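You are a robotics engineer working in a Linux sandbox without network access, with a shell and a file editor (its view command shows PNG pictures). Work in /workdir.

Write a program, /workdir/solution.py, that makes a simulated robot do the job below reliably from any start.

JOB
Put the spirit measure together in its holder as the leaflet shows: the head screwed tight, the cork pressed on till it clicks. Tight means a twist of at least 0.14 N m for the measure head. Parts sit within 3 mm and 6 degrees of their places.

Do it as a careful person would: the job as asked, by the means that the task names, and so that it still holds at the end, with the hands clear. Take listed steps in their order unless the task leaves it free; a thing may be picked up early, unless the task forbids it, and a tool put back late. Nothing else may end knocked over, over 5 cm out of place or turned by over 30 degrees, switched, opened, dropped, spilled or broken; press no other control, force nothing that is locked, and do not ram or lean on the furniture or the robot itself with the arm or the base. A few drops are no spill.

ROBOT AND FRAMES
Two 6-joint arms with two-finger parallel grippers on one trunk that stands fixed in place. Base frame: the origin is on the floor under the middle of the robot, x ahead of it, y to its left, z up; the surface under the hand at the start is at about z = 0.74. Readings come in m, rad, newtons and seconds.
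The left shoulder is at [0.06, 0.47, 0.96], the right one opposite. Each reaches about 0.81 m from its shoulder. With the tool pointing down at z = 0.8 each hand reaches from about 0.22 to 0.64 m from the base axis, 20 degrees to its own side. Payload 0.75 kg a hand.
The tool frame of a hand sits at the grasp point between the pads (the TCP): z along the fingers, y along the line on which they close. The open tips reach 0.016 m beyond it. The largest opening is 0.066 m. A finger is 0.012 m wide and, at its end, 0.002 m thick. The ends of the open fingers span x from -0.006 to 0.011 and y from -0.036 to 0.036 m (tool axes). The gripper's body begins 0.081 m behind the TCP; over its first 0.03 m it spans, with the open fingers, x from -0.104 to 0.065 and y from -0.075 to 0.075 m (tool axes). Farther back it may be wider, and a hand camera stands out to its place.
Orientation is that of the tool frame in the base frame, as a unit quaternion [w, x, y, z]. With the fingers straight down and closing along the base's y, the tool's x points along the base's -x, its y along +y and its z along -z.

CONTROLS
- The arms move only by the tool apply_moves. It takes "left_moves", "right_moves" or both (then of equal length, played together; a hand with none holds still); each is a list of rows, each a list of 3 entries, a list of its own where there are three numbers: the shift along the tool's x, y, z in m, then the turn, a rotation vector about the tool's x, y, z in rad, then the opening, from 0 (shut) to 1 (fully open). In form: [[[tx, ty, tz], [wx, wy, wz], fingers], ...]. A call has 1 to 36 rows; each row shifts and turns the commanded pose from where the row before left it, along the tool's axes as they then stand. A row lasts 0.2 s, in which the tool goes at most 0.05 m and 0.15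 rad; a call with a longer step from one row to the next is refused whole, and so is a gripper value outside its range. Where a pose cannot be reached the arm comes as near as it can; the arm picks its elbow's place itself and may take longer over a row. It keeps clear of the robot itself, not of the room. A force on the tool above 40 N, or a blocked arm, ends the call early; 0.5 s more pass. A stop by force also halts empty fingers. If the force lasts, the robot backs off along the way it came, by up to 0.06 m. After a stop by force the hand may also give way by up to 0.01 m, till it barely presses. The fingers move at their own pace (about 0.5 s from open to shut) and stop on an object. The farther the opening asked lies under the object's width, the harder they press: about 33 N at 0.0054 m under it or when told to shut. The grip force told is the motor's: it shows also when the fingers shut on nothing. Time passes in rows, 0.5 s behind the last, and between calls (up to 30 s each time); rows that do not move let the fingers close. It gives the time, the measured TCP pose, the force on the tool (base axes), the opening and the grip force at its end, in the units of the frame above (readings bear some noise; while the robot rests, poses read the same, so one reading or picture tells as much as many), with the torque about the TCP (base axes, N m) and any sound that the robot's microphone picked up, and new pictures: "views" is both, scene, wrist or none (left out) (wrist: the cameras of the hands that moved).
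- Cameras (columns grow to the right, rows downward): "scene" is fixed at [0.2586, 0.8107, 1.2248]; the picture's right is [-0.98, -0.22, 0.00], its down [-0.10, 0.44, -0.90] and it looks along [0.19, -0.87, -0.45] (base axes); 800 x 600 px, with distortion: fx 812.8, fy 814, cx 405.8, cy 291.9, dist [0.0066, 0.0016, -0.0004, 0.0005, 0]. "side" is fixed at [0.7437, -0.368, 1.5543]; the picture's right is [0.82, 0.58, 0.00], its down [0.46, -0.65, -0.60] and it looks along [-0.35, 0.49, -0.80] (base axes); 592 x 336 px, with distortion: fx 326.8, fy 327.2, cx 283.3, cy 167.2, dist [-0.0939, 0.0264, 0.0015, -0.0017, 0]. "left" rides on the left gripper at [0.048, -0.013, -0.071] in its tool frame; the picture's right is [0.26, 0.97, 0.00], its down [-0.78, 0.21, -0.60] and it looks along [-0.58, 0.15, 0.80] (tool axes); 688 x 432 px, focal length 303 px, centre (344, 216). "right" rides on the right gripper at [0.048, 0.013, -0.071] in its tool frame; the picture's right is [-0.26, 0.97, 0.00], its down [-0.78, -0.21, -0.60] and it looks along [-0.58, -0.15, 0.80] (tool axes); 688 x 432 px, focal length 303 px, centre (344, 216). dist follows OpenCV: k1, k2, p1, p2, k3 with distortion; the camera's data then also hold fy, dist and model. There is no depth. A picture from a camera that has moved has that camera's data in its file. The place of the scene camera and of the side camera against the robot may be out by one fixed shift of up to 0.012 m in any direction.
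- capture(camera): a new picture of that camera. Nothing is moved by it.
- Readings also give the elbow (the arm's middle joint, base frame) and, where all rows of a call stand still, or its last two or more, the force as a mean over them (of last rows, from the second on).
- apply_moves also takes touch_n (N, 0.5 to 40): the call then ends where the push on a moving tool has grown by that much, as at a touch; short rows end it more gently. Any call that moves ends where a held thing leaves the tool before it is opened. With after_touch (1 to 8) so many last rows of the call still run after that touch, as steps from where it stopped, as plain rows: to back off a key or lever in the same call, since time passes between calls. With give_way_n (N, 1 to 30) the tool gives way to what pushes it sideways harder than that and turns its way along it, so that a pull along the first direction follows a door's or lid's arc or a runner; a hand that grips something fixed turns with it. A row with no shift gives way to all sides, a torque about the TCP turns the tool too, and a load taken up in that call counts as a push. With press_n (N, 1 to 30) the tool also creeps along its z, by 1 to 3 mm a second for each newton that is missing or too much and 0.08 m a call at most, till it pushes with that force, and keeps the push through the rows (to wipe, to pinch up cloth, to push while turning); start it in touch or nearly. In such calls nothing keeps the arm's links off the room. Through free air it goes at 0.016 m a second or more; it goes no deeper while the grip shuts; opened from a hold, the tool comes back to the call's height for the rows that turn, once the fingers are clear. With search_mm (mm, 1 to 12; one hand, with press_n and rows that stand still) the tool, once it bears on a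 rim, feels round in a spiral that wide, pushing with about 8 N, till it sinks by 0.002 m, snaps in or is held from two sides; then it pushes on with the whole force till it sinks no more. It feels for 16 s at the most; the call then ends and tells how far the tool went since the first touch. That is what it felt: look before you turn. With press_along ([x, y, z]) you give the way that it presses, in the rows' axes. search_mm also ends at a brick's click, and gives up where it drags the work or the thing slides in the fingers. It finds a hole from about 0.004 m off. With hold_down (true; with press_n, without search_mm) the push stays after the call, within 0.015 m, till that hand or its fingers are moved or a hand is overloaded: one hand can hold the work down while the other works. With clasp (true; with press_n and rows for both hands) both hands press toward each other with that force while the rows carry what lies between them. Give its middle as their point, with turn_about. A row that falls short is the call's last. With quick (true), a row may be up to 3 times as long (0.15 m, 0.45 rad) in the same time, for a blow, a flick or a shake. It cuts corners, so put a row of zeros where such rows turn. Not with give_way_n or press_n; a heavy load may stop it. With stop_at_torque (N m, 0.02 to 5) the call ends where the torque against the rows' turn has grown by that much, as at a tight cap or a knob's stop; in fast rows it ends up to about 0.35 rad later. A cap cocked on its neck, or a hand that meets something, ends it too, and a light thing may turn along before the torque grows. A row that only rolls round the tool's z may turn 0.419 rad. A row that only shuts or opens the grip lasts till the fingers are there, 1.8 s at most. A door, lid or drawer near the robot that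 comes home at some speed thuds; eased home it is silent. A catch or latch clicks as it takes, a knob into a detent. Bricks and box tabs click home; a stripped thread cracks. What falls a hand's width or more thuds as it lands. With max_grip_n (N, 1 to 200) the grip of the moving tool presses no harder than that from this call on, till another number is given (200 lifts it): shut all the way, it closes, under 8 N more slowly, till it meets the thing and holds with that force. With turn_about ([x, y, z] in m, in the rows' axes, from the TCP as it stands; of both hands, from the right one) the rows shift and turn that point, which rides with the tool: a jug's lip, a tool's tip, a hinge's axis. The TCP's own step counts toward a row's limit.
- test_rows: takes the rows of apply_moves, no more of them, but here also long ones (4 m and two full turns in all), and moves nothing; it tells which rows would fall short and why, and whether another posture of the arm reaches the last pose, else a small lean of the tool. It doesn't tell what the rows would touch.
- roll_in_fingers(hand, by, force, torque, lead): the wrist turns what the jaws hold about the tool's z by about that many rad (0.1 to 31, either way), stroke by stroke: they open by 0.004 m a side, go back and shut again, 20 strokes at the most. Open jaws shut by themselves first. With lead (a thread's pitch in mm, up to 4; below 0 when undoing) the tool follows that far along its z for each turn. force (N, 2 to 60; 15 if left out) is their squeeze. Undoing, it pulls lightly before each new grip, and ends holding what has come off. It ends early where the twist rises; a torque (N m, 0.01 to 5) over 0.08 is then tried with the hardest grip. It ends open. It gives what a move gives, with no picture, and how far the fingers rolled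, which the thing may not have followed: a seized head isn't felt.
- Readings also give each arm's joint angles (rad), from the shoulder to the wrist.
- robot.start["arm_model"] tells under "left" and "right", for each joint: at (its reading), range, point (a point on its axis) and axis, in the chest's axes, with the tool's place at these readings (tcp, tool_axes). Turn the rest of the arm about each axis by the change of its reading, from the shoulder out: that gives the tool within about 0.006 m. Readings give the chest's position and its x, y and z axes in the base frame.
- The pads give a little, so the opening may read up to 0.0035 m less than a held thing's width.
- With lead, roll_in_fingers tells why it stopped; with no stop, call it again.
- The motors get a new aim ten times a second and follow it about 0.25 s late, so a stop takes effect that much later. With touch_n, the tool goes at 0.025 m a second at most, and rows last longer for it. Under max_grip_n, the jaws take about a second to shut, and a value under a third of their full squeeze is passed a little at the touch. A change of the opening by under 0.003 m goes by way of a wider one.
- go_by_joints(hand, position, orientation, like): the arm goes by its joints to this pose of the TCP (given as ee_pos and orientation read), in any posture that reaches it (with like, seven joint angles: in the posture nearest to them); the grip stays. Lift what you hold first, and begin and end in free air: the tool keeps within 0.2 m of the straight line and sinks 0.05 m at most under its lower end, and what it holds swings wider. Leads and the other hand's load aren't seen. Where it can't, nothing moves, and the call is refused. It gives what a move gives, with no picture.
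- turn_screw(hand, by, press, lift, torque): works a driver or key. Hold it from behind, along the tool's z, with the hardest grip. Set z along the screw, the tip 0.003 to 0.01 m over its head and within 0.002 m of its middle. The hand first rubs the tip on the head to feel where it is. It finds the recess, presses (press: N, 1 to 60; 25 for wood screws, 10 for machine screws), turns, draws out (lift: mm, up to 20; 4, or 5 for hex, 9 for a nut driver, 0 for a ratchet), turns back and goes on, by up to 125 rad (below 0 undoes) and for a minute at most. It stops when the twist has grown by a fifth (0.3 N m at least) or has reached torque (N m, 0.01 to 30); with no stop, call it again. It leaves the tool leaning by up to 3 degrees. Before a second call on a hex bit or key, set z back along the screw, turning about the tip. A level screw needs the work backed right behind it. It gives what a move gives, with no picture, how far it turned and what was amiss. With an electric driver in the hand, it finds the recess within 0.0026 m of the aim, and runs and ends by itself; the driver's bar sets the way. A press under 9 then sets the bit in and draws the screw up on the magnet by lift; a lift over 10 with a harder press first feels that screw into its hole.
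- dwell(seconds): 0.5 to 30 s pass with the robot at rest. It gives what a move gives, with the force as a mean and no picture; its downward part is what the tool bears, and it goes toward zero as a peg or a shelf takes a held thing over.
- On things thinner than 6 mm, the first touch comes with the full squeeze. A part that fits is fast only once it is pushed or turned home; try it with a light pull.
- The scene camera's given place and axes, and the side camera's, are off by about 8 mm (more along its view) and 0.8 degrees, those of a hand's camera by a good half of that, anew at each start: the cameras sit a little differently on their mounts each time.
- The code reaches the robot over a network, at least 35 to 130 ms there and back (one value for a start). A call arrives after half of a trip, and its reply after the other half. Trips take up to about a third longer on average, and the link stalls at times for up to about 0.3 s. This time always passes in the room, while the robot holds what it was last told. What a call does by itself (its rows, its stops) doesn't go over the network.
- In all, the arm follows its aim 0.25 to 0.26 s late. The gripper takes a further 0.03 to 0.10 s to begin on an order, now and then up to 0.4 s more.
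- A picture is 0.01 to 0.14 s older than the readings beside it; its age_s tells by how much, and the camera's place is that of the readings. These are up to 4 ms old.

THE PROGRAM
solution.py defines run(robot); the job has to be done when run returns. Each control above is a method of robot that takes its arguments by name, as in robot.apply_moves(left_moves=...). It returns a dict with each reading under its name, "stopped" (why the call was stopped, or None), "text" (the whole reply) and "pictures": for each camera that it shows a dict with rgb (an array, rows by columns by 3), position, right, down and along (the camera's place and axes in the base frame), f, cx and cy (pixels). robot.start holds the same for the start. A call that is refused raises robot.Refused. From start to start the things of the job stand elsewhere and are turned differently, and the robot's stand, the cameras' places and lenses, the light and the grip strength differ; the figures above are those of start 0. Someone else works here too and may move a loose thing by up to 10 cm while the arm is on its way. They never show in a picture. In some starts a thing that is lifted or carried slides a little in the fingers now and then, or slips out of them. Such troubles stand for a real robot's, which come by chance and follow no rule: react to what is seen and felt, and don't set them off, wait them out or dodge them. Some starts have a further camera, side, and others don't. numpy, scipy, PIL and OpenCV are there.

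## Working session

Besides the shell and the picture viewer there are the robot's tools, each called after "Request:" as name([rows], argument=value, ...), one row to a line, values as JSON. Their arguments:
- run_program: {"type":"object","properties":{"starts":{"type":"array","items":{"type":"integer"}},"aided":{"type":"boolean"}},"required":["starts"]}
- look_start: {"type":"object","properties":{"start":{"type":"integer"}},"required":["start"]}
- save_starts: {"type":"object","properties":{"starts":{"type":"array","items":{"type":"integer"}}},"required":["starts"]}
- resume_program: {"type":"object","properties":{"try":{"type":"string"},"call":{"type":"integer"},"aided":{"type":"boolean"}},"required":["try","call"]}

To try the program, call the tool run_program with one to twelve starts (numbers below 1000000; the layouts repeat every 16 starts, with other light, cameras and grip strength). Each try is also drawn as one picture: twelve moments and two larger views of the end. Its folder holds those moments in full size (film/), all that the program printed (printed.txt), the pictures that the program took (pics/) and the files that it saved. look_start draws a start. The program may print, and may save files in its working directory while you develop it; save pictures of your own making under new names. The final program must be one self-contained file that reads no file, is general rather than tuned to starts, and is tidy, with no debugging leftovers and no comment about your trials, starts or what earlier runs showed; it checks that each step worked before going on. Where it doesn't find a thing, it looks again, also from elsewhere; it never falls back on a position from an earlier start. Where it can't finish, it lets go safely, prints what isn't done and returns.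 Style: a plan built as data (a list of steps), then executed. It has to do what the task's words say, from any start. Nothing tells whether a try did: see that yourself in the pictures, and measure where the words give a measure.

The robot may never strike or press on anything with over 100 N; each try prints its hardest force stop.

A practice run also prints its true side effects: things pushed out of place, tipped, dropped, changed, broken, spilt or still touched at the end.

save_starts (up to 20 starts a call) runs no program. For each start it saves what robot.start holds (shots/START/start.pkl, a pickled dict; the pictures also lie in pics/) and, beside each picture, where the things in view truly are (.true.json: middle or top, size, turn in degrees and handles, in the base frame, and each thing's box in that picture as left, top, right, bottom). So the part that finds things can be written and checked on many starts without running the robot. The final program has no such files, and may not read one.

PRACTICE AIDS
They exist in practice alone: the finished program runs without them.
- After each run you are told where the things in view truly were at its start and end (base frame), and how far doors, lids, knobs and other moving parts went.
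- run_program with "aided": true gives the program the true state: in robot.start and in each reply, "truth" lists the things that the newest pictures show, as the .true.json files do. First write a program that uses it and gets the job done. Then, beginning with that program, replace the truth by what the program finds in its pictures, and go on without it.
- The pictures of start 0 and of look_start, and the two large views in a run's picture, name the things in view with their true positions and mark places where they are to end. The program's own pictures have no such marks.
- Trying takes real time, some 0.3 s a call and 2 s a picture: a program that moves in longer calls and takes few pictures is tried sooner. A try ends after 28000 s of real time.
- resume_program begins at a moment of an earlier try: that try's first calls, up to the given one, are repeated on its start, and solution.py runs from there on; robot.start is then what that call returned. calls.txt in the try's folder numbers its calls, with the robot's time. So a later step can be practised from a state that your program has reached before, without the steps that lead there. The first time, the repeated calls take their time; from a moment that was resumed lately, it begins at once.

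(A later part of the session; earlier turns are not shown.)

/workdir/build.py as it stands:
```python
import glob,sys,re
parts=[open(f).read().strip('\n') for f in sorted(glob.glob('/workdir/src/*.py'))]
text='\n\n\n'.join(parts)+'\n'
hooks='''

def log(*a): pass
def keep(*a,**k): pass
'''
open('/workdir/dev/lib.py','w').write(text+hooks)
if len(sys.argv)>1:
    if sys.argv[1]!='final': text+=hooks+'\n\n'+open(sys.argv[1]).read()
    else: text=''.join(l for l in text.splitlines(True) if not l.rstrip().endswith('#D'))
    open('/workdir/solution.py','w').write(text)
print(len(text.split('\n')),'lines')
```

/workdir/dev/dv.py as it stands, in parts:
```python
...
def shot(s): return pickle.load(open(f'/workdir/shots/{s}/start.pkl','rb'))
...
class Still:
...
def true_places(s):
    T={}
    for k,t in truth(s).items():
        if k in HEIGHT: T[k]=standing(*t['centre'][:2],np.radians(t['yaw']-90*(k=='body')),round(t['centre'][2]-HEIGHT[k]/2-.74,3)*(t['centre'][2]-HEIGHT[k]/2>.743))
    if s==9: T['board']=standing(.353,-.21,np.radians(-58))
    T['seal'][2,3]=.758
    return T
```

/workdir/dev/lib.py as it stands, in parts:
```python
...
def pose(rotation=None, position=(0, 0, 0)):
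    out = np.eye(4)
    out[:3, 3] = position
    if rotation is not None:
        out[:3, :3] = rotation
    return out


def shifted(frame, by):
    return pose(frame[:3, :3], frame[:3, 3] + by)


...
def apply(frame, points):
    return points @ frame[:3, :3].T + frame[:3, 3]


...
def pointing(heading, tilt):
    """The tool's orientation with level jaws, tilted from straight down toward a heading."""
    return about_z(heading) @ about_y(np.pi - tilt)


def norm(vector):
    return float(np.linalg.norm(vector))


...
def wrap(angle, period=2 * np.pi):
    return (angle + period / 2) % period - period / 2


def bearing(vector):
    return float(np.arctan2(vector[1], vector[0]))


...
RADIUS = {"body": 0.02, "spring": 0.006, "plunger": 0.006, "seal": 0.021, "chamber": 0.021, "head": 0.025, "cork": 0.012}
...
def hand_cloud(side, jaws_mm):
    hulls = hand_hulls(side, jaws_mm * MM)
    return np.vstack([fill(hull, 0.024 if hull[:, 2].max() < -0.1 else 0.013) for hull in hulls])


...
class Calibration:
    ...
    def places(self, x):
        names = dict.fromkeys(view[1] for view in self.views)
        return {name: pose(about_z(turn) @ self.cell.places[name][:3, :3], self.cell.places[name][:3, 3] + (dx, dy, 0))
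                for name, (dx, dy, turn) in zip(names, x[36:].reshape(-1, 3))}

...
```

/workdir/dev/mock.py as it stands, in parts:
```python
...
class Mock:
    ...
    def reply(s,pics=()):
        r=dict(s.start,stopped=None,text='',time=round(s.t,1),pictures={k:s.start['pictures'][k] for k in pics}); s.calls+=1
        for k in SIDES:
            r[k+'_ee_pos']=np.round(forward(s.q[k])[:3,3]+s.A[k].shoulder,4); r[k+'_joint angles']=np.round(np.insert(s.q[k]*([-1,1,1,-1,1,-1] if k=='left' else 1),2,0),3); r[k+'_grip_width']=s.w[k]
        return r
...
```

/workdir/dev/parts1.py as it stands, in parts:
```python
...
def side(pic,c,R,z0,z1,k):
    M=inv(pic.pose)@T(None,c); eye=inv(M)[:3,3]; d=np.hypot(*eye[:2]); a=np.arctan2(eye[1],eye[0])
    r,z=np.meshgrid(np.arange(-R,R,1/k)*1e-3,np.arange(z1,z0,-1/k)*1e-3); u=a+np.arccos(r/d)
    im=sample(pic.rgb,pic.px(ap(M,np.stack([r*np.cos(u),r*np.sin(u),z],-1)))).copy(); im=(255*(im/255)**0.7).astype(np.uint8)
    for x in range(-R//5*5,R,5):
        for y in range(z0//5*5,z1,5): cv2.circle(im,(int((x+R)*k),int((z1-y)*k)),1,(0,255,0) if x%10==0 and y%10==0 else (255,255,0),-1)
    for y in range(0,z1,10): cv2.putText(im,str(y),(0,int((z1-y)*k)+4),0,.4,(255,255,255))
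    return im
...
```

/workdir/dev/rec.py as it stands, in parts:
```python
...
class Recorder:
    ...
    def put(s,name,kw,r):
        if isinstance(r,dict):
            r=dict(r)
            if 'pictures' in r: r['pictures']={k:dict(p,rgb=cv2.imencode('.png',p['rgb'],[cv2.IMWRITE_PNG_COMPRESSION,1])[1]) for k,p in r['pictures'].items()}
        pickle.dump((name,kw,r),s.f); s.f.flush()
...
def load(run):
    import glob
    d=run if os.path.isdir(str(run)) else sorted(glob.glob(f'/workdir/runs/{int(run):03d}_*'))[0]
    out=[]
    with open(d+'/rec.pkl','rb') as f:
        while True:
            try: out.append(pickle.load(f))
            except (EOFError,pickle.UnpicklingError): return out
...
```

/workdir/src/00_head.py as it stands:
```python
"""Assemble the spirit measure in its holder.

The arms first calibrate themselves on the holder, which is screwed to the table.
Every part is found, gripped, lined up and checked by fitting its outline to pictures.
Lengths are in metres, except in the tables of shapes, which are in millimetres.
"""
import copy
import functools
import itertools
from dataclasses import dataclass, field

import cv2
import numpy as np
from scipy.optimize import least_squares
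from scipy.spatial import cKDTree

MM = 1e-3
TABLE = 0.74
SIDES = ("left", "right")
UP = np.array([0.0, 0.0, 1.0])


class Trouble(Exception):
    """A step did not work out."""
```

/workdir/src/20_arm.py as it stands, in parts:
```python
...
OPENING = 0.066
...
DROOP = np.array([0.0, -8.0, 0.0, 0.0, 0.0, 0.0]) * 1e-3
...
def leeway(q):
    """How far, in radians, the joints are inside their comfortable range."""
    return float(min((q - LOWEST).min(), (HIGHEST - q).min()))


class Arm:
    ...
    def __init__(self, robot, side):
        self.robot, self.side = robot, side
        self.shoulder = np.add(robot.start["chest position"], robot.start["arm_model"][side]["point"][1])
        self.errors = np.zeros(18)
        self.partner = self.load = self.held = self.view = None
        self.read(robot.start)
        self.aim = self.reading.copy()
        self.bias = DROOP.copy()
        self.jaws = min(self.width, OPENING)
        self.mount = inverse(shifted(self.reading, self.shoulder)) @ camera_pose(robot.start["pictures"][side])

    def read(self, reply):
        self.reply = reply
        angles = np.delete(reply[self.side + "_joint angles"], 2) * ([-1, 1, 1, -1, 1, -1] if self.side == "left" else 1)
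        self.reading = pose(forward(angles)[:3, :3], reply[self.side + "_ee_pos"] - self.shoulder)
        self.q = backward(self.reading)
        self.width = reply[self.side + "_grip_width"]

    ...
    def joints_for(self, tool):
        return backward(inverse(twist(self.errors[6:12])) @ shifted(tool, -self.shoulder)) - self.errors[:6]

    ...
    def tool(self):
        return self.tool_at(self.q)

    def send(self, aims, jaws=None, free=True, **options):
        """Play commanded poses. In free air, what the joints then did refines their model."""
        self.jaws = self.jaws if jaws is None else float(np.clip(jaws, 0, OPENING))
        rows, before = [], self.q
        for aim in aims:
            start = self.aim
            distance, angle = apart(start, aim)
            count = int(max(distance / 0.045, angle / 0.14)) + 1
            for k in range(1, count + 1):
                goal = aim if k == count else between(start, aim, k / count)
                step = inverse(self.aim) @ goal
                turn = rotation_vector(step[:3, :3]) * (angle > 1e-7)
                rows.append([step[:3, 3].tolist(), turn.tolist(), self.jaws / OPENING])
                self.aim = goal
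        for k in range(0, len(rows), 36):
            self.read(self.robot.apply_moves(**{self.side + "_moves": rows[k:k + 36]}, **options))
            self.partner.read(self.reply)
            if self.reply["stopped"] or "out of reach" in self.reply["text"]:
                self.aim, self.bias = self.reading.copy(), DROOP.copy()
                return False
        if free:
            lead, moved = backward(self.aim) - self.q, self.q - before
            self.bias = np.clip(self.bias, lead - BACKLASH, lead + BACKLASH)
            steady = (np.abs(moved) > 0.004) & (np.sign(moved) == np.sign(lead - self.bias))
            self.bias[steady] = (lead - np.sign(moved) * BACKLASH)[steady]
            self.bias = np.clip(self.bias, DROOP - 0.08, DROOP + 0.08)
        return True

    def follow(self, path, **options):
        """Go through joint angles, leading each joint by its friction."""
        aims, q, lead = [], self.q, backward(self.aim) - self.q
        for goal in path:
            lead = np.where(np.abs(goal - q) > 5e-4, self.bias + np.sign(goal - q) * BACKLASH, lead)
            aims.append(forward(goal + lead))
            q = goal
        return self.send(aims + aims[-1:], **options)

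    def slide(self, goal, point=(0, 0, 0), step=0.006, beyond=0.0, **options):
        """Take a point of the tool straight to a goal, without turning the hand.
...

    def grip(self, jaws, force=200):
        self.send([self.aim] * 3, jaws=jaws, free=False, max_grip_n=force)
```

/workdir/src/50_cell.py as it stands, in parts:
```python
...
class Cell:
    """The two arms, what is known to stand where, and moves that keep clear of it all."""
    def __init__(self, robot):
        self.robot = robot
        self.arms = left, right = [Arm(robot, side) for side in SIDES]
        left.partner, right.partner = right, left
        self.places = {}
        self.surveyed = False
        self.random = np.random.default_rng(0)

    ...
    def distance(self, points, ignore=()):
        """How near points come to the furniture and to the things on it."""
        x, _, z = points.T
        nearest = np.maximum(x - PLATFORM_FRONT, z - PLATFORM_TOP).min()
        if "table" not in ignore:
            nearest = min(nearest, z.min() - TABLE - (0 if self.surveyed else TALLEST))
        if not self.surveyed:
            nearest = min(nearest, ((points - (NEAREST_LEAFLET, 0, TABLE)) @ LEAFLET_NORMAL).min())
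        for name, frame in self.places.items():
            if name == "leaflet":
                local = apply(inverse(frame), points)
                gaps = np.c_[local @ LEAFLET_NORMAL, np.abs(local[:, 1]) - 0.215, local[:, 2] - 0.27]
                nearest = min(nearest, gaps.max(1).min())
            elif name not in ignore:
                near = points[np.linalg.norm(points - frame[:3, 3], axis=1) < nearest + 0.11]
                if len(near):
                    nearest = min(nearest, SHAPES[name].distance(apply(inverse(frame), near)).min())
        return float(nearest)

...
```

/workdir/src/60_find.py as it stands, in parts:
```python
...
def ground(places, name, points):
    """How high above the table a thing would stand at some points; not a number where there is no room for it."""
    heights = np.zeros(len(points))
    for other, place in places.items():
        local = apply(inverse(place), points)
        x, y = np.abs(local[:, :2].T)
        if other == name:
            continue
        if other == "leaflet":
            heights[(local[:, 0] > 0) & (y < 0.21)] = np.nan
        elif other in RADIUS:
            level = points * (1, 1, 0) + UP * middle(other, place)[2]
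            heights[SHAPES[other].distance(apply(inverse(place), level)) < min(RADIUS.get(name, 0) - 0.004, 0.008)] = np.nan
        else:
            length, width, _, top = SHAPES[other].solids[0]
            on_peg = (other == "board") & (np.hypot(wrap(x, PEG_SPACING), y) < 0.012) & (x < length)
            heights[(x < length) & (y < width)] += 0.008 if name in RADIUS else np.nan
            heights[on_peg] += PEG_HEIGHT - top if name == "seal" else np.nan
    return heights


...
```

```bash
cd /workdir && python - <<'E'
p='/workdir/src/60_find.py'; s=open(p).read()
s=s.replace("heights[(x < length) & (y < width)] += 0.008 if name in RADIUS else np.nan","heights[(x < length + 0.004) & (y < width + 0.004)] += 0.008 if name in RADIUS else np.nan")
open(p,'w').write(s)
p='/workdir/src/00_head.py'; s=open(p).read()
s+='''

class Lost(Trouble):
    """A part is not where it should be; `near` is where it was last."""

    def __init__(self, name, near):
        super().__init__(f"the {name} is not where it should be")
        self.name, self.near = name, near
'''
s=s.replace("from dataclasses import dataclass, field","from dataclasses import dataclass").replace("import itertools\n","")
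open(p,'w').write(s)
p='/workdir/src/20_arm.py'; s=open(p).read()
s=s.replace('''            if self.reply["stopped"] or "out of reach" in self.reply["text"]:
                self.aim, self.bias = self.reading.copy(), DROOP.copy()
                return False
''','''            stopped = self.reply["stopped"] or "out of reach" in self.reply["text"]
            if stopped:
                log("STOP", self.side, self.reply["stopped"], [l for l in self.reply["text"].split("\\n") if "reach" in l])  #D
                self.aim, self.bias = self.reading.copy(), DROOP.copy()
            if self.load:
                self.check_load(stopped)
            if stopped:
                return False
''')
s=s.replace('''    def follow(''','''    def check_load(self, wait):
        if wait:
            self.read(self.robot.dwell(seconds=1.0))
        if self.width < self.load_width - 0.004:
            name, self.load = self.load, None
            raise Lost(name, self.tool[:3, 3])

    def follow(''')
s=s.replace("self.partner = self.load = self.held = self.view = None","self.partner = self.view = self.load = self.load_width = self.held = None")
s=s.replace('''    def grip(self''','''    def creep(self, goal, point, way, within):
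        """Bring a point of the tool to rest at a goal in free air, coming along a way and correcting across it."""
        for attempt in range(4):
            gap = (goal - apply(self.tool, point)) @ way
            for back in [back for back in (0.010, 0.004) if attempt or back < gap - 0.003 or gap < 0.003] + [0]:
                if not self.slide(goal - way * back, point):
                    return False
            miss = goal - apply(self.tool, point)
            log("  creep", np.round(miss * 1e3, 1))  #D
            if norm(miss - way * (miss @ way)) < within * (1 + attempt / 3) and abs(miss @ way) < 2 * MM:
                return True
        return False

    def grip(self''')
open(p,'w').write(s)
p='/workdir/src/50_cell.py'; s=open(p).read()
s=s.replace("        self.places = {}\n","        self.places = {}\n        self.built = [\"holder\"]\n")
s=s.replace('''            elif name not in ignore:''','''            elif name not in ignore:''')
open(p,'w').write(s)
E
cat > src/80_plan.py <<'E'
# ---------------------------------------------------------------- choosing grips

@dataclass(frozen=True)
class Part:
    """How a part is held and put in; in millimetres and newtons, and heights are those of its lower end."""
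    name: str
    grip: float      # how far up the part the fingers take it
    depth: float     # how far beyond the TCP they touch it
    width: float     # what the jaws then read
    squeeze: float
    base: str        # what it goes on
    seat: float      # where it ends, above that base
    release: float   # above the seat: where it is let go,
    mouth: float     # where the fit gets close,
    clear: float     # and where it is clear of everything


PAD = 3.0
TILTS = np.arange(0.1, 1.25, 0.125)
HEADINGS = np.arange(36) * np.pi / 18
HOVER = 0.010
BACK_OFF = 0.07


@dataclass
class Choice:
    """An arm, its tool's pose in the part's frame, and the part's turn about its axis where it is put."""
    cost: float
    arm: Arm
    grasp: np.ndarray
    turn: float


def pad_point(part):
    return np.array([PAD, 0, part.depth]) * MM


def grasp_of(part, heading, tilt):
    turn = pointing(heading, tilt)
    return pose(turn, UP * part.grip * MM - turn @ pad_point(part))


def jaws_for(part):
    return min(OPENING, (part.width + 22) * MM)


def backed(tool, by):
    return shifted(tool, -by * tool[:3, 2])


def strain(cell, arm, part, tool, rise, ignore):
    """The cost of working at a tool pose that is left upward and backward; the finger ends may near what is ignored."""
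    poses = [tool, shifted(tool, UP * rise), backed(tool, BACK_OFF)]
    slack = min(leeway(arm.joints_for(one)) for one in poses)
    if slack < 0.02:
        return np.inf
    cloud = hand_cloud(arm.side, round(jaws_for(part) / MM))
    ends = cloud[:, 2] > -0.012
    room = cell.distance(apply(tool, cloud[ends]), ignore) + 0.004
    room = min(room, apply(tool, cloud[ends])[:, 2].min() - TABLE + 0.008)
    for one in (tool, shifted(tool, UP * 0.03), backed(tool, 0.035), backed(tool, BACK_OFF)):
        room = min(room, cell.distance(apply(one, cloud[~ends]), [part.name]))
    if room < 0.006:
        return np.inf
    askew = wrap(bearing(-tool[:3, 0] + tool[:3, 2]) - bearing(tool[:3, 3] - arm.shoulder))
    return np.exp(-slack / 0.1) + 2 * np.exp(-room / 0.008) + 0.05 * askew ** 2


def choose(cell, part, seat, heights, arms=None):
    """The best way to take a part from where it is to a seat, or None; heights are of release and of clearance."""
    place, best = cell.places[part.name], None
    under = [part.name, "table"] + ["board"] * (part.name == "seal")
    release, rise = shifted(seat, UP * heights[0]), heights[1] - heights[0] + HOVER + 0.005
    keyed = part.name == "body" and heights[1] > 0
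    for arm, tilt in [(arm, tilt) for arm in arms or cell.arms for tilt in TILTS]:
        headings = HEADINGS if place[2, 2] > 0.9 else [bearing(place[2, :3]) + np.pi]
        grasps = [grasp_of(part, heading, tilt) for heading in headings]
        taking = np.array([strain(cell, arm, part, place @ grasp, 0.04, under) for grasp in grasps])
        if taking.min() < np.inf:
            putting = np.array([strain(cell, arm, part, release @ grasp_of(part, heading, tilt), rise,
                                       cell.built + [part.name, "table"]) for heading in HEADINGS])
            turns = wrap(HEADINGS - np.array(headings)[:, None])
            costs = taking[:, None] + putting + 0.5 * (tilt - 0.3) ** 2
            if keyed:
                costs[np.abs(wrap(turns, np.pi)) > 0.09] = np.inf
                turns = np.round(turns / np.pi) * np.pi
            i, j = np.unravel_index(costs.argmin(), costs.shape)
            if costs[i, j] < (best.cost if best else np.inf):
                best = Choice(costs[i, j], arm, grasps[i], turns[i, j])
    return best


def seat_of(cell, part):
    return cell.places[part.base] @ pose(None, UP * part.seat * MM)


def choose_fitting(cell, part):
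    return choose(cell, part, seat_of(cell, part), (part.release * MM, part.clear * MM))
E
cat > src/95_job.py <<'E'
# ---------------------------------------------------------------- the job

BODY = Part("body", 78, 4, 17.1, 200, "holder", 8, 0, 12, 14)
SPRING = Part("spring", 16.5, 11, 10.5, 8, "body", 46, 42, 48, 48)
PLUNGER = Part("plunger", 38, 9, 10.6, 200, "body", 55, 15, 39, 39)
SEAL = Part("seal", 2.5, 12.5, 41, 4, "body", 46, 15.5, 48, 55)
CHAMBER = Part("chamber", 26, 6, 40.3, 10, "body", 51, 0, 5, 50)
HEAD = Part("head", 16, 6, 49.8, 12, "body", 81, 5, 13, 20)
CORK = Part("cork", 13, 10, 22.5, 200, "head", 27, 0, 24, 24)
PARTS = {part.name: part for part in (BODY, SPRING, PLUNGER, SEAL, CHAMBER, HEAD, CORK)}
E
python build.py; cd dev; cat > t8.py <<'E'
from dv import *
import sys
for s in map(int,sys.argv[1:]):
    c=Cell(Still(shot(s))); D=pickle.load(open(f'/tmp/surv{s}.pkl','rb')); c.places=dict(D['places']); c.surveyed=True; t0=time.time(); out=[]
    if s==9: c.places['spring']=shifted(true_places(9)['spring'],[.005,.003,0])
    for a,e in zip(c.arms,D['errors']): a.errors=e
    for n,p in PARTS.items():
        ch=choose_fitting(c,p)
        if ch: 
            tl=np.arccos(-ch.grasp[2,2]); out.append(f'{n[:3]} {ch.arm.side[0]} {ch.cost:.2f} t{tl:.2f}')
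        else: out.append(f'{n[:3]} NONE')
        c.places[n]=seat_of(c,p); c.built.append(n)
    print(s,' | '.join(out),'%.0fs'%(time.time()-t0),flush=True)
E
export OMP_NUM_THREADS=1; (python t8.py 0 1 2 3 4 5 6 7 > /tmp/a.txt 2>&1 &  python t8.py 8 9 10 11 12 13 14 15 > /tmp/b.txt 2>&1; wait); cat /tmp/a.txt /tmp/b.txt
```

```text
1287 lines
0 bod l 0.11 t0.23 | spr l 0.92 t0.85 | plu r 0.31 t0.73 | sea r 0.54 t0.73 | cha l 0.32 t0.48 | hea l 0.57 t0.23 | cor r 1.02 t0.73 5s
1 bod l 0.14 t0.48 | spr r 1.17 t0.73 | plu r 0.30 t0.73 | sea r 0.53 t0.73 | cha l 0.35 t0.48 | hea l 0.63 t0.48 | cor r 0.78 t0.73 5s
2 bod l 0.22 t0.60 | spr r 0.40 t0.35 | plu r 0.11 t0.35 | sea r 0.33 t0.48 | cha l 0.35 t0.48 | hea l 0.61 t0.48 | cor r 0.64 t0.48 7s
3 bod l 0.22 t0.48 | spr r 0.58 t0.60 | plu r 0.29 t0.73 | sea r 0.54 t0.73 | cha l 0.38 t0.48 | hea l 0.62 t0.48 | cor r 0.78 t0.73 5s
4 bod r 0.11 t0.48 | spr r 1.16 t0.60 | plu r 0.17 t0.35 | sea r 0.30 t0.10 | cha l 0.46 t0.60 | hea r 0.55 t0.35 | cor r 0.63 t0.23 7s
5 bod l 0.13 t0.48 | spr l 1.20 t0.85 | plu r 0.12 t0.35 | sea r 0.33 t0.35 | cha l 0.36 t0.48 | hea r 0.62 t0.48 | cor r 0.65 t0.35 7s
6 bod l 0.17 t0.60 | spr r 0.34 t0.35 | plu r 0.12 t0.35 | sea r 0.36 t0.35 | cha l 0.39 t0.60 | hea l 0.63 t0.48 | cor r 0.62 t0.35 7s
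7 bod l 0.10 t0.48 | spr l 0.72 t0.60 | plu r 0.29 t0.73 | sea r 0.50 t0.73 | cha l 0.29 t0.23 | hea l 0.61 t0.48 | cor r 0.79 t0.73 5s
8 bod l 0.06 t0.23 | spr l 0.31 t0.23 | plu r 1.08 t0.98 | sea r 0.54 t0.73 | cha l 0.35 t0.35 | hea l 0.58 t0.23 | cor r 0.78 t0.73 5s
9 bod l 0.10 t0.35 | spr r 0.73 t0.48 | plu r 0.26 t0.60 | sea r 0.39 t0.60 | cha l 0.37 t0.48 | hea l 0.58 t0.35 | cor r 0.73 t0.60 5s
10 bod r 0.32 t0.73 | spr r 0.43 t0.48 | plu r 0.21 t0.48 | sea r 0.38 t0.48 | cha l 0.35 t0.48 | hea l 0.58 t0.35 | cor r 0.70 t0.60 6s
11 bod l 0.04 t0.23 | spr r 0.53 t0.73 | plu l 0.11 t0.35 | sea r 0.54 t0.73 | cha l 0.29 t0.23 | hea l 0.51 t0.23 | cor l 0.67 t0.48 7s
12 bod r 0.24 t0.60 | spr r 0.34 t0.35 | plu r 0.17 t0.35 | sea r 0.34 t0.35 | cha l 0.76 t0.73 | hea l 0.95 t0.85 | cor l 1.05 t0.85 5s
13 bod l 0.03 t0.35 | spr r 0.83 t0.73 | plu r 0.30 t0.73 | sea r 0.56 t0.60 | cha l 0.30 t0.23 | hea l 0.56 t0.23 | cor l 0.57 t0.23 6s
14 bod r 0.33 t0.60 | spr NONE | plu NONE | sea r 0.24 t0.10 | cha l 0.83 t0.85 | hea l 1.59 t0.85 | cor r 0.78 t0.48 4s
15 bod r 0.20 t0.60 | spr r 0.41 t0.48 | plu r 0.16 t0.48 | sea r 0.36 t0.48 | cha l 0.45 t0.60 | hea l 0.69 t0.60 | cor r 0.69 t0.60 6s
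```

```bash
cd /workdir; ls; ls src dev; wc -l src/*; cat build.py; cat src/00_head.py src/10_geometry.py src/20_arm.py
```

```text
build.py
dev
pics
runs
shots
solution.py
src
start0
dev:
__pycache__
arm0.py
ba.py
ba1.pkl
ba2.py
base.py
cal0.pkl
dv.py
exp1.py
fing1.py
fing2.py
fric.py
grip1.py
hold1.pkl
hold1.py
hold2.pkl
hold2.py
ident.py
kf.py
kin.py
kinfit.pkl
kinfit.py
kinfit2.py
lib.py
mock.py
mont.py
mount0.pkl
obs1.pkl
parts1.py
parts2.py
plat.py
plot.py
pos0.pkl
rec.py
rect.py
regauge.py
snaps.py
t1.py
t2.py
t3.py
t4.py
t5.py
t6.py
t7.py
t8.py
tail1.py
vis0.py
vote.py

src:
00_head.py
10_geometry.py
20_arm.py
30_vision.py
40_shapes.py
50_cell.py
60_find.py
70_calibrate.py
75_survey.py
80_plan.py
95_job.py
   31 src/00_head.py
   78 src/10_geometry.py
  170 src/20_arm.py
  240 src/30_vision.py
  115 src/40_shapes.py
  135 src/50_cell.py
  143 src/60_find.py
  157 src/70_calibrate.py
   89 src/75_survey.py
   98 src/80_plan.py
   10 src/95_job.py
 1266 total
import glob,sys,re
parts=[open(f).read().strip('\n') for f in sorted(glob.glob('/workdir/src/*.py'))]
text='\n\n\n'.join(parts)+'\n'
hooks='''

def log(*a): pass
def keep(*a,**k): pass
'''
open('/workdir/dev/lib.py','w').write(text+hooks)
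if len(sys.argv)>1:
    if sys.argv[1]!='final': text+=hooks+'\n\n'+open(sys.argv[1]).read()
    else: text=''.join(l for l in text.splitlines(True) if not l.rstrip().endswith('#D'))
    open('/workdir/solution.py','w').write(text)
print(len(text.split('\n')),'lines')
"""Assemble the spirit measure in its holder.

The arms first calibrate themselves on the holder, which is screwed to the table.
Every part is found, gripped, lined up and checked by fitting its outline to pictures.
Lengths are in metres, except in the tables of shapes, which are in millimetres.
"""
import copy
import functools
from dataclasses import dataclass

import cv2
import numpy as np
from scipy.optimize import least_squares
from scipy.spatial import cKDTree

MM = 1e-3
TABLE = 0.74
SIDES = ("left", "right")
UP = np.array([0.0, 0.0, 1.0])


class Trouble(Exception):
    """A step did not work out."""


class Lost(Trouble):
    """A part is not where it should be; `near` is where it was last."""

    def __init__(self, name, near):
        super().__init__(f"the {name} is not where it should be")
        self.name, self.near = name, near
# ---------------------------------------------------------------- geometry

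def pose(rotation=None, position=(0, 0, 0)):
    out = np.eye(4)
    out[:3, 3] = position
    if rotation is not None:
        out[:3, :3] = rotation
    return out


def shifted(frame, by):
    return pose(frame[:3, :3], frame[:3, 3] + by)


def inverse(frame):
    return pose(frame[:3, :3].T, -frame[:3, :3].T @ frame[:3, 3])


def apply(frame, points):
    return points @ frame[:3, :3].T + frame[:3, 3]


def rotation(vector):
    return cv2.Rodrigues(np.array(vector, float))[0]


def rotation_vector(matrix):
    axis = np.array([matrix[2, 1] - matrix[1, 2], matrix[0, 2] - matrix[2, 0], matrix[1, 0] - matrix[0, 1]]) / 2
    sine, cosine = norm(axis), (np.trace(matrix) - 1) / 2
    if sine < 1e-6:
        return axis if cosine > 0 else cv2.Rodrigues(matrix)[0].ravel()
    return axis * np.arctan2(sine, cosine) / sine


def twist(x):
    """The pose given by a shift x[:3] and a rotation vector x[3:6]."""
    return pose(rotation(x[3:6]), x[:3])


def between(a, b, share):
    turn = rotation(share * rotation_vector(a[:3, :3].T @ b[:3, :3]))
    return pose(a[:3, :3] @ turn, a[:3, 3] + share * (b[:3, 3] - a[:3, 3]))


def apart(a, b):
    """The distance and the angle between two poses."""
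    return norm(a[:3, 3] - b[:3, 3]), norm(rotation_vector(a[:3, :3].T @ b[:3, :3]))


def about_y(angle):
    c, s = np.cos(angle), np.sin(angle)
    return np.array([[c, 0, s], [0, 1, 0], [-s, 0, c]])


def about_z(angle):
    c, s = np.cos(angle), np.sin(angle)
    return np.array([[c, -s, 0], [s, c, 0], [0, 0, 1]])


def pointing(heading, tilt):
    """The tool's orientation with level jaws, tilted from straight down toward a heading."""
    return about_z(heading) @ about_y(np.pi - tilt)


def norm(vector):
    return float(np.linalg.norm(vector))


def unit(vectors):
    return vectors / (np.linalg.norm(vectors, axis=-1, keepdims=True) + 1e-12)


def wrap(angle, period=2 * np.pi):
    return (angle + period / 2) % period - period / 2


def bearing(vector):
    return float(np.arctan2(vector[1], vector[0]))
# ---------------------------------------------------------------- the arms

UPPER_ARM = np.array([0.05955, 0.0, 0.3])
FOREARM = 0.3
HAND = 0.1997
OPENING = 0.066
LOWEST = np.array([-2.0, -1.2, 0.62, -2.3, 0.3, -2.8])
HIGHEST = np.array([2.0, 1.14, 2.7, 2.3, 2.05, 2.8])
BACKLASH = np.array([3.0, 18.0, 8.0, 2.5, 5.0, 2.0]) * 1e-3
DROOP = np.array([0.0, -8.0, 0.0, 0.0, 0.0, 0.0]) * 1e-3


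def links(q):
    """The elbow, the wrist and the tool's pose, from the shoulder, at the joint angles q."""
    upper = about_z(q[0]) @ about_y(q[1])
    fore = upper @ about_y(q[2])
    hand = fore @ about_z(q[3]) @ about_y(q[4]) @ about_z(q[5])
    elbow = upper @ UPPER_ARM
    wrist = elbow + fore[:, 2] * FOREARM
    return elbow, wrist, pose(hand, wrist + hand[:, 2] * HAND)


def forward(q):
    return links(q)[2]


def backward(tool):
    """The joint angles for a tool pose given from the shoulder; out of reach the elbow is straight."""
    wrist = tool[:3, 3] - tool[:3, 2] * HAND
    upper, crook = norm(UPPER_ARM), np.arctan2(UPPER_ARM[0], UPPER_ARM[2])
    bend = np.arccos(np.clip((wrist @ wrist - upper ** 2 - FOREARM ** 2) / (2 * upper * FOREARM), -1, 1))
    lean = np.arctan2(norm(wrist[:2]), wrist[2]) - np.arctan2(FOREARM * np.sin(bend), upper + FOREARM * np.cos(bend))
    hand = (about_z(bearing(wrist)) @ about_y(lean + bend)).T @ tool[:3, :3]
    return np.array([bearing(wrist), lean - crook, bend + crook, bearing(hand[:, 2]),
                     np.arccos(np.clip(hand[2, 2], -1, 1)), np.arctan2(hand[2, 1], -hand[2, 0])])


def leeway(q):
    """How far, in radians, the joints are inside their comfortable range."""
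    return float(min((q - LOWEST).min(), (HIGHEST - q).min()))


class Arm:
    """One arm: where its hand truly is, and moves that make up for the friction in its joints.

    `errors` holds the joints' offsets, the misplacement of the arm's foot and that of its camera.
    `load` names the part in the hand, and `held` is its pose in the tool's frame.
    """

    def __init__(self, robot, side):
        self.robot, self.side = robot, side
        self.shoulder = np.add(robot.start["chest position"], robot.start["arm_model"][side]["point"][1])
        self.errors = np.zeros(18)
        self.partner = self.view = self.load = self.load_width = self.held = None
        self.read(robot.start)
        self.aim = self.reading.copy()
        self.bias = DROOP.copy()
        self.jaws = min(self.width, OPENING)
        self.mount = inverse(shifted(self.reading, self.shoulder)) @ camera_pose(robot.start["pictures"][side])

    def read(self, reply):
        self.reply = reply
        angles = np.delete(reply[self.side + "_joint angles"], 2) * ([-1, 1, 1, -1, 1, -1] if self.side == "left" else 1)
        self.reading = pose(forward(angles)[:3, :3], reply[self.side + "_ee_pos"] - self.shoulder)
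        self.q = backward(self.reading)
        self.width = reply[self.side + "_grip_width"]

    def tool_at(self, q, errors=None):
        errors = self.errors if errors is None else errors
        return shifted(twist(errors[6:12]) @ forward(q + errors[:6]), self.shoulder)

    def camera_in_tool(self, errors=None):
        return self.mount @ twist((self.errors if errors is None else errors)[12:])

    def camera_at(self, q, errors=None):
        return self.tool_at(q, errors) @ self.camera_in_tool(errors)

    def joints_for(self, tool):
        return backward(inverse(twist(self.errors[6:12])) @ shifted(tool, -self.shoulder)) - self.errors[:6]

    @property
    def tool(self):
        return self.tool_at(self.q)

    def send(self, aims, jaws=None, free=True, **options):
        """Play commanded poses. In free air, what the joints then did refines their model."""
        self.jaws = self.jaws if jaws is None else float(np.clip(jaws, 0, OPENING))
        rows, before = [], self.q
        for aim in aims:
            start = self.aim
            distance, angle = apart(start, aim)
            count = int(max(distance / 0.045, angle / 0.14)) + 1
            for k in range(1, count + 1):
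                goal = aim if k == count else between(start, aim, k / count)
                step = inverse(self.aim) @ goal
                turn = rotation_vector(step[:3, :3]) * (angle > 1e-7)
                rows.append([step[:3, 3].tolist(), turn.tolist(), self.jaws / OPENING])
                self.aim = goal
        for k in range(0, len(rows), 36):
            self.read(self.robot.apply_moves(**{self.side + "_moves": rows[k:k + 36]}, **options))
            self.partner.read(self.reply)
            stopped = self.reply["stopped"] or "out of reach" in self.reply["text"]
            if stopped:
                log("STOP", self.side, self.reply["stopped"], [l for l in self.reply["text"].split("\n") if "reach" in l])  #D
                self.aim, self.bias = self.reading.copy(), DROOP.copy()
            if self.load:
                self.check_load(stopped)
            if stopped:
                return False
        if free:
            lead, moved = backward(self.aim) - self.q, self.q - before
            self.bias = np.clip(self.bias, lead - BACKLASH, lead + BACKLASH)
            steady = (np.abs(moved) > 0.004) & (np.sign(moved) == np.sign(lead - self.bias))
            self.bias[steady] = (lead - np.sign(moved) * BACKLASH)[steady]
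            self.bias = np.clip(self.bias, DROOP - 0.08, DROOP + 0.08)
        return True

    def check_load(self, wait):
        if wait:
            self.read(self.robot.dwell(seconds=1.0))
        if self.width < self.load_width - 0.004:
            name, self.load = self.load, None
            raise Lost(name, self.tool[:3, 3])

    def follow(self, path, **options):
        """Go through joint angles, leading each joint by its friction."""
        aims, q, lead = [], self.q, backward(self.aim) - self.q
        for goal in path:
            lead = np.where(np.abs(goal - q) > 5e-4, self.bias + np.sign(goal - q) * BACKLASH, lead)
            aims.append(forward(goal + lead))
            q = goal
        return self.send(aims + aims[-1:], **options)

    def slide(self, goal, point=(0, 0, 0), step=0.006, beyond=0.0, **options):
        """Take a point of the tool straight to a goal, without turning the hand.

        `beyond` then pushes that much further down, against whatever is in the way.
        """
        point = np.asarray(point, float)
        start, aim, q, aims = apply(self.tool, point), self.aim, self.q, []
        count = int(norm(goal - start) / step) + 1
        for k in range(1, count + 1):
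            for _ in range(30):
                free = backward(aim) - self.bias
                rest = np.clip(q, free - BACKLASH, free + BACKLASH)
                miss = start + (goal - start) * k / count - apply(self.tool_at(rest), point)
                if norm(miss) < 0.1 * MM:
                    break
                aim = shifted(aim, 0.8 * miss)
            aims.append(aim)
            q = rest
        pushes = int(np.ceil(beyond / step))
        aims += [shifted(aim, -UP * beyond * (k + 1) / pushes) for k in range(pushes)]
        return self.send(aims + aims[-1:], **options)

    def creep(self, goal, point, way, within):
        """Bring a point of the tool to rest at a goal in free air, coming along a way and correcting across it."""
        for attempt in range(4):
            gap = (goal - apply(self.tool, point)) @ way
            for back in [back for back in (0.010, 0.004) if attempt or back < gap - 0.003 or gap < 0.003] + [0]:
                if not self.slide(goal - way * back, point):
                    return False
            miss = goal - apply(self.tool, point)
            log("  creep", np.round(miss * 1e3, 1))  #D
            if norm(miss - way * (miss @ way)) < within * (1 + attempt / 3) and abs(miss @ way) < 2 * MM:
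                return True
        return False

    def grip(self, jaws, force=200):
        self.send([self.aim] * 3, jaws=jaws, free=False, max_grip_n=force)
```

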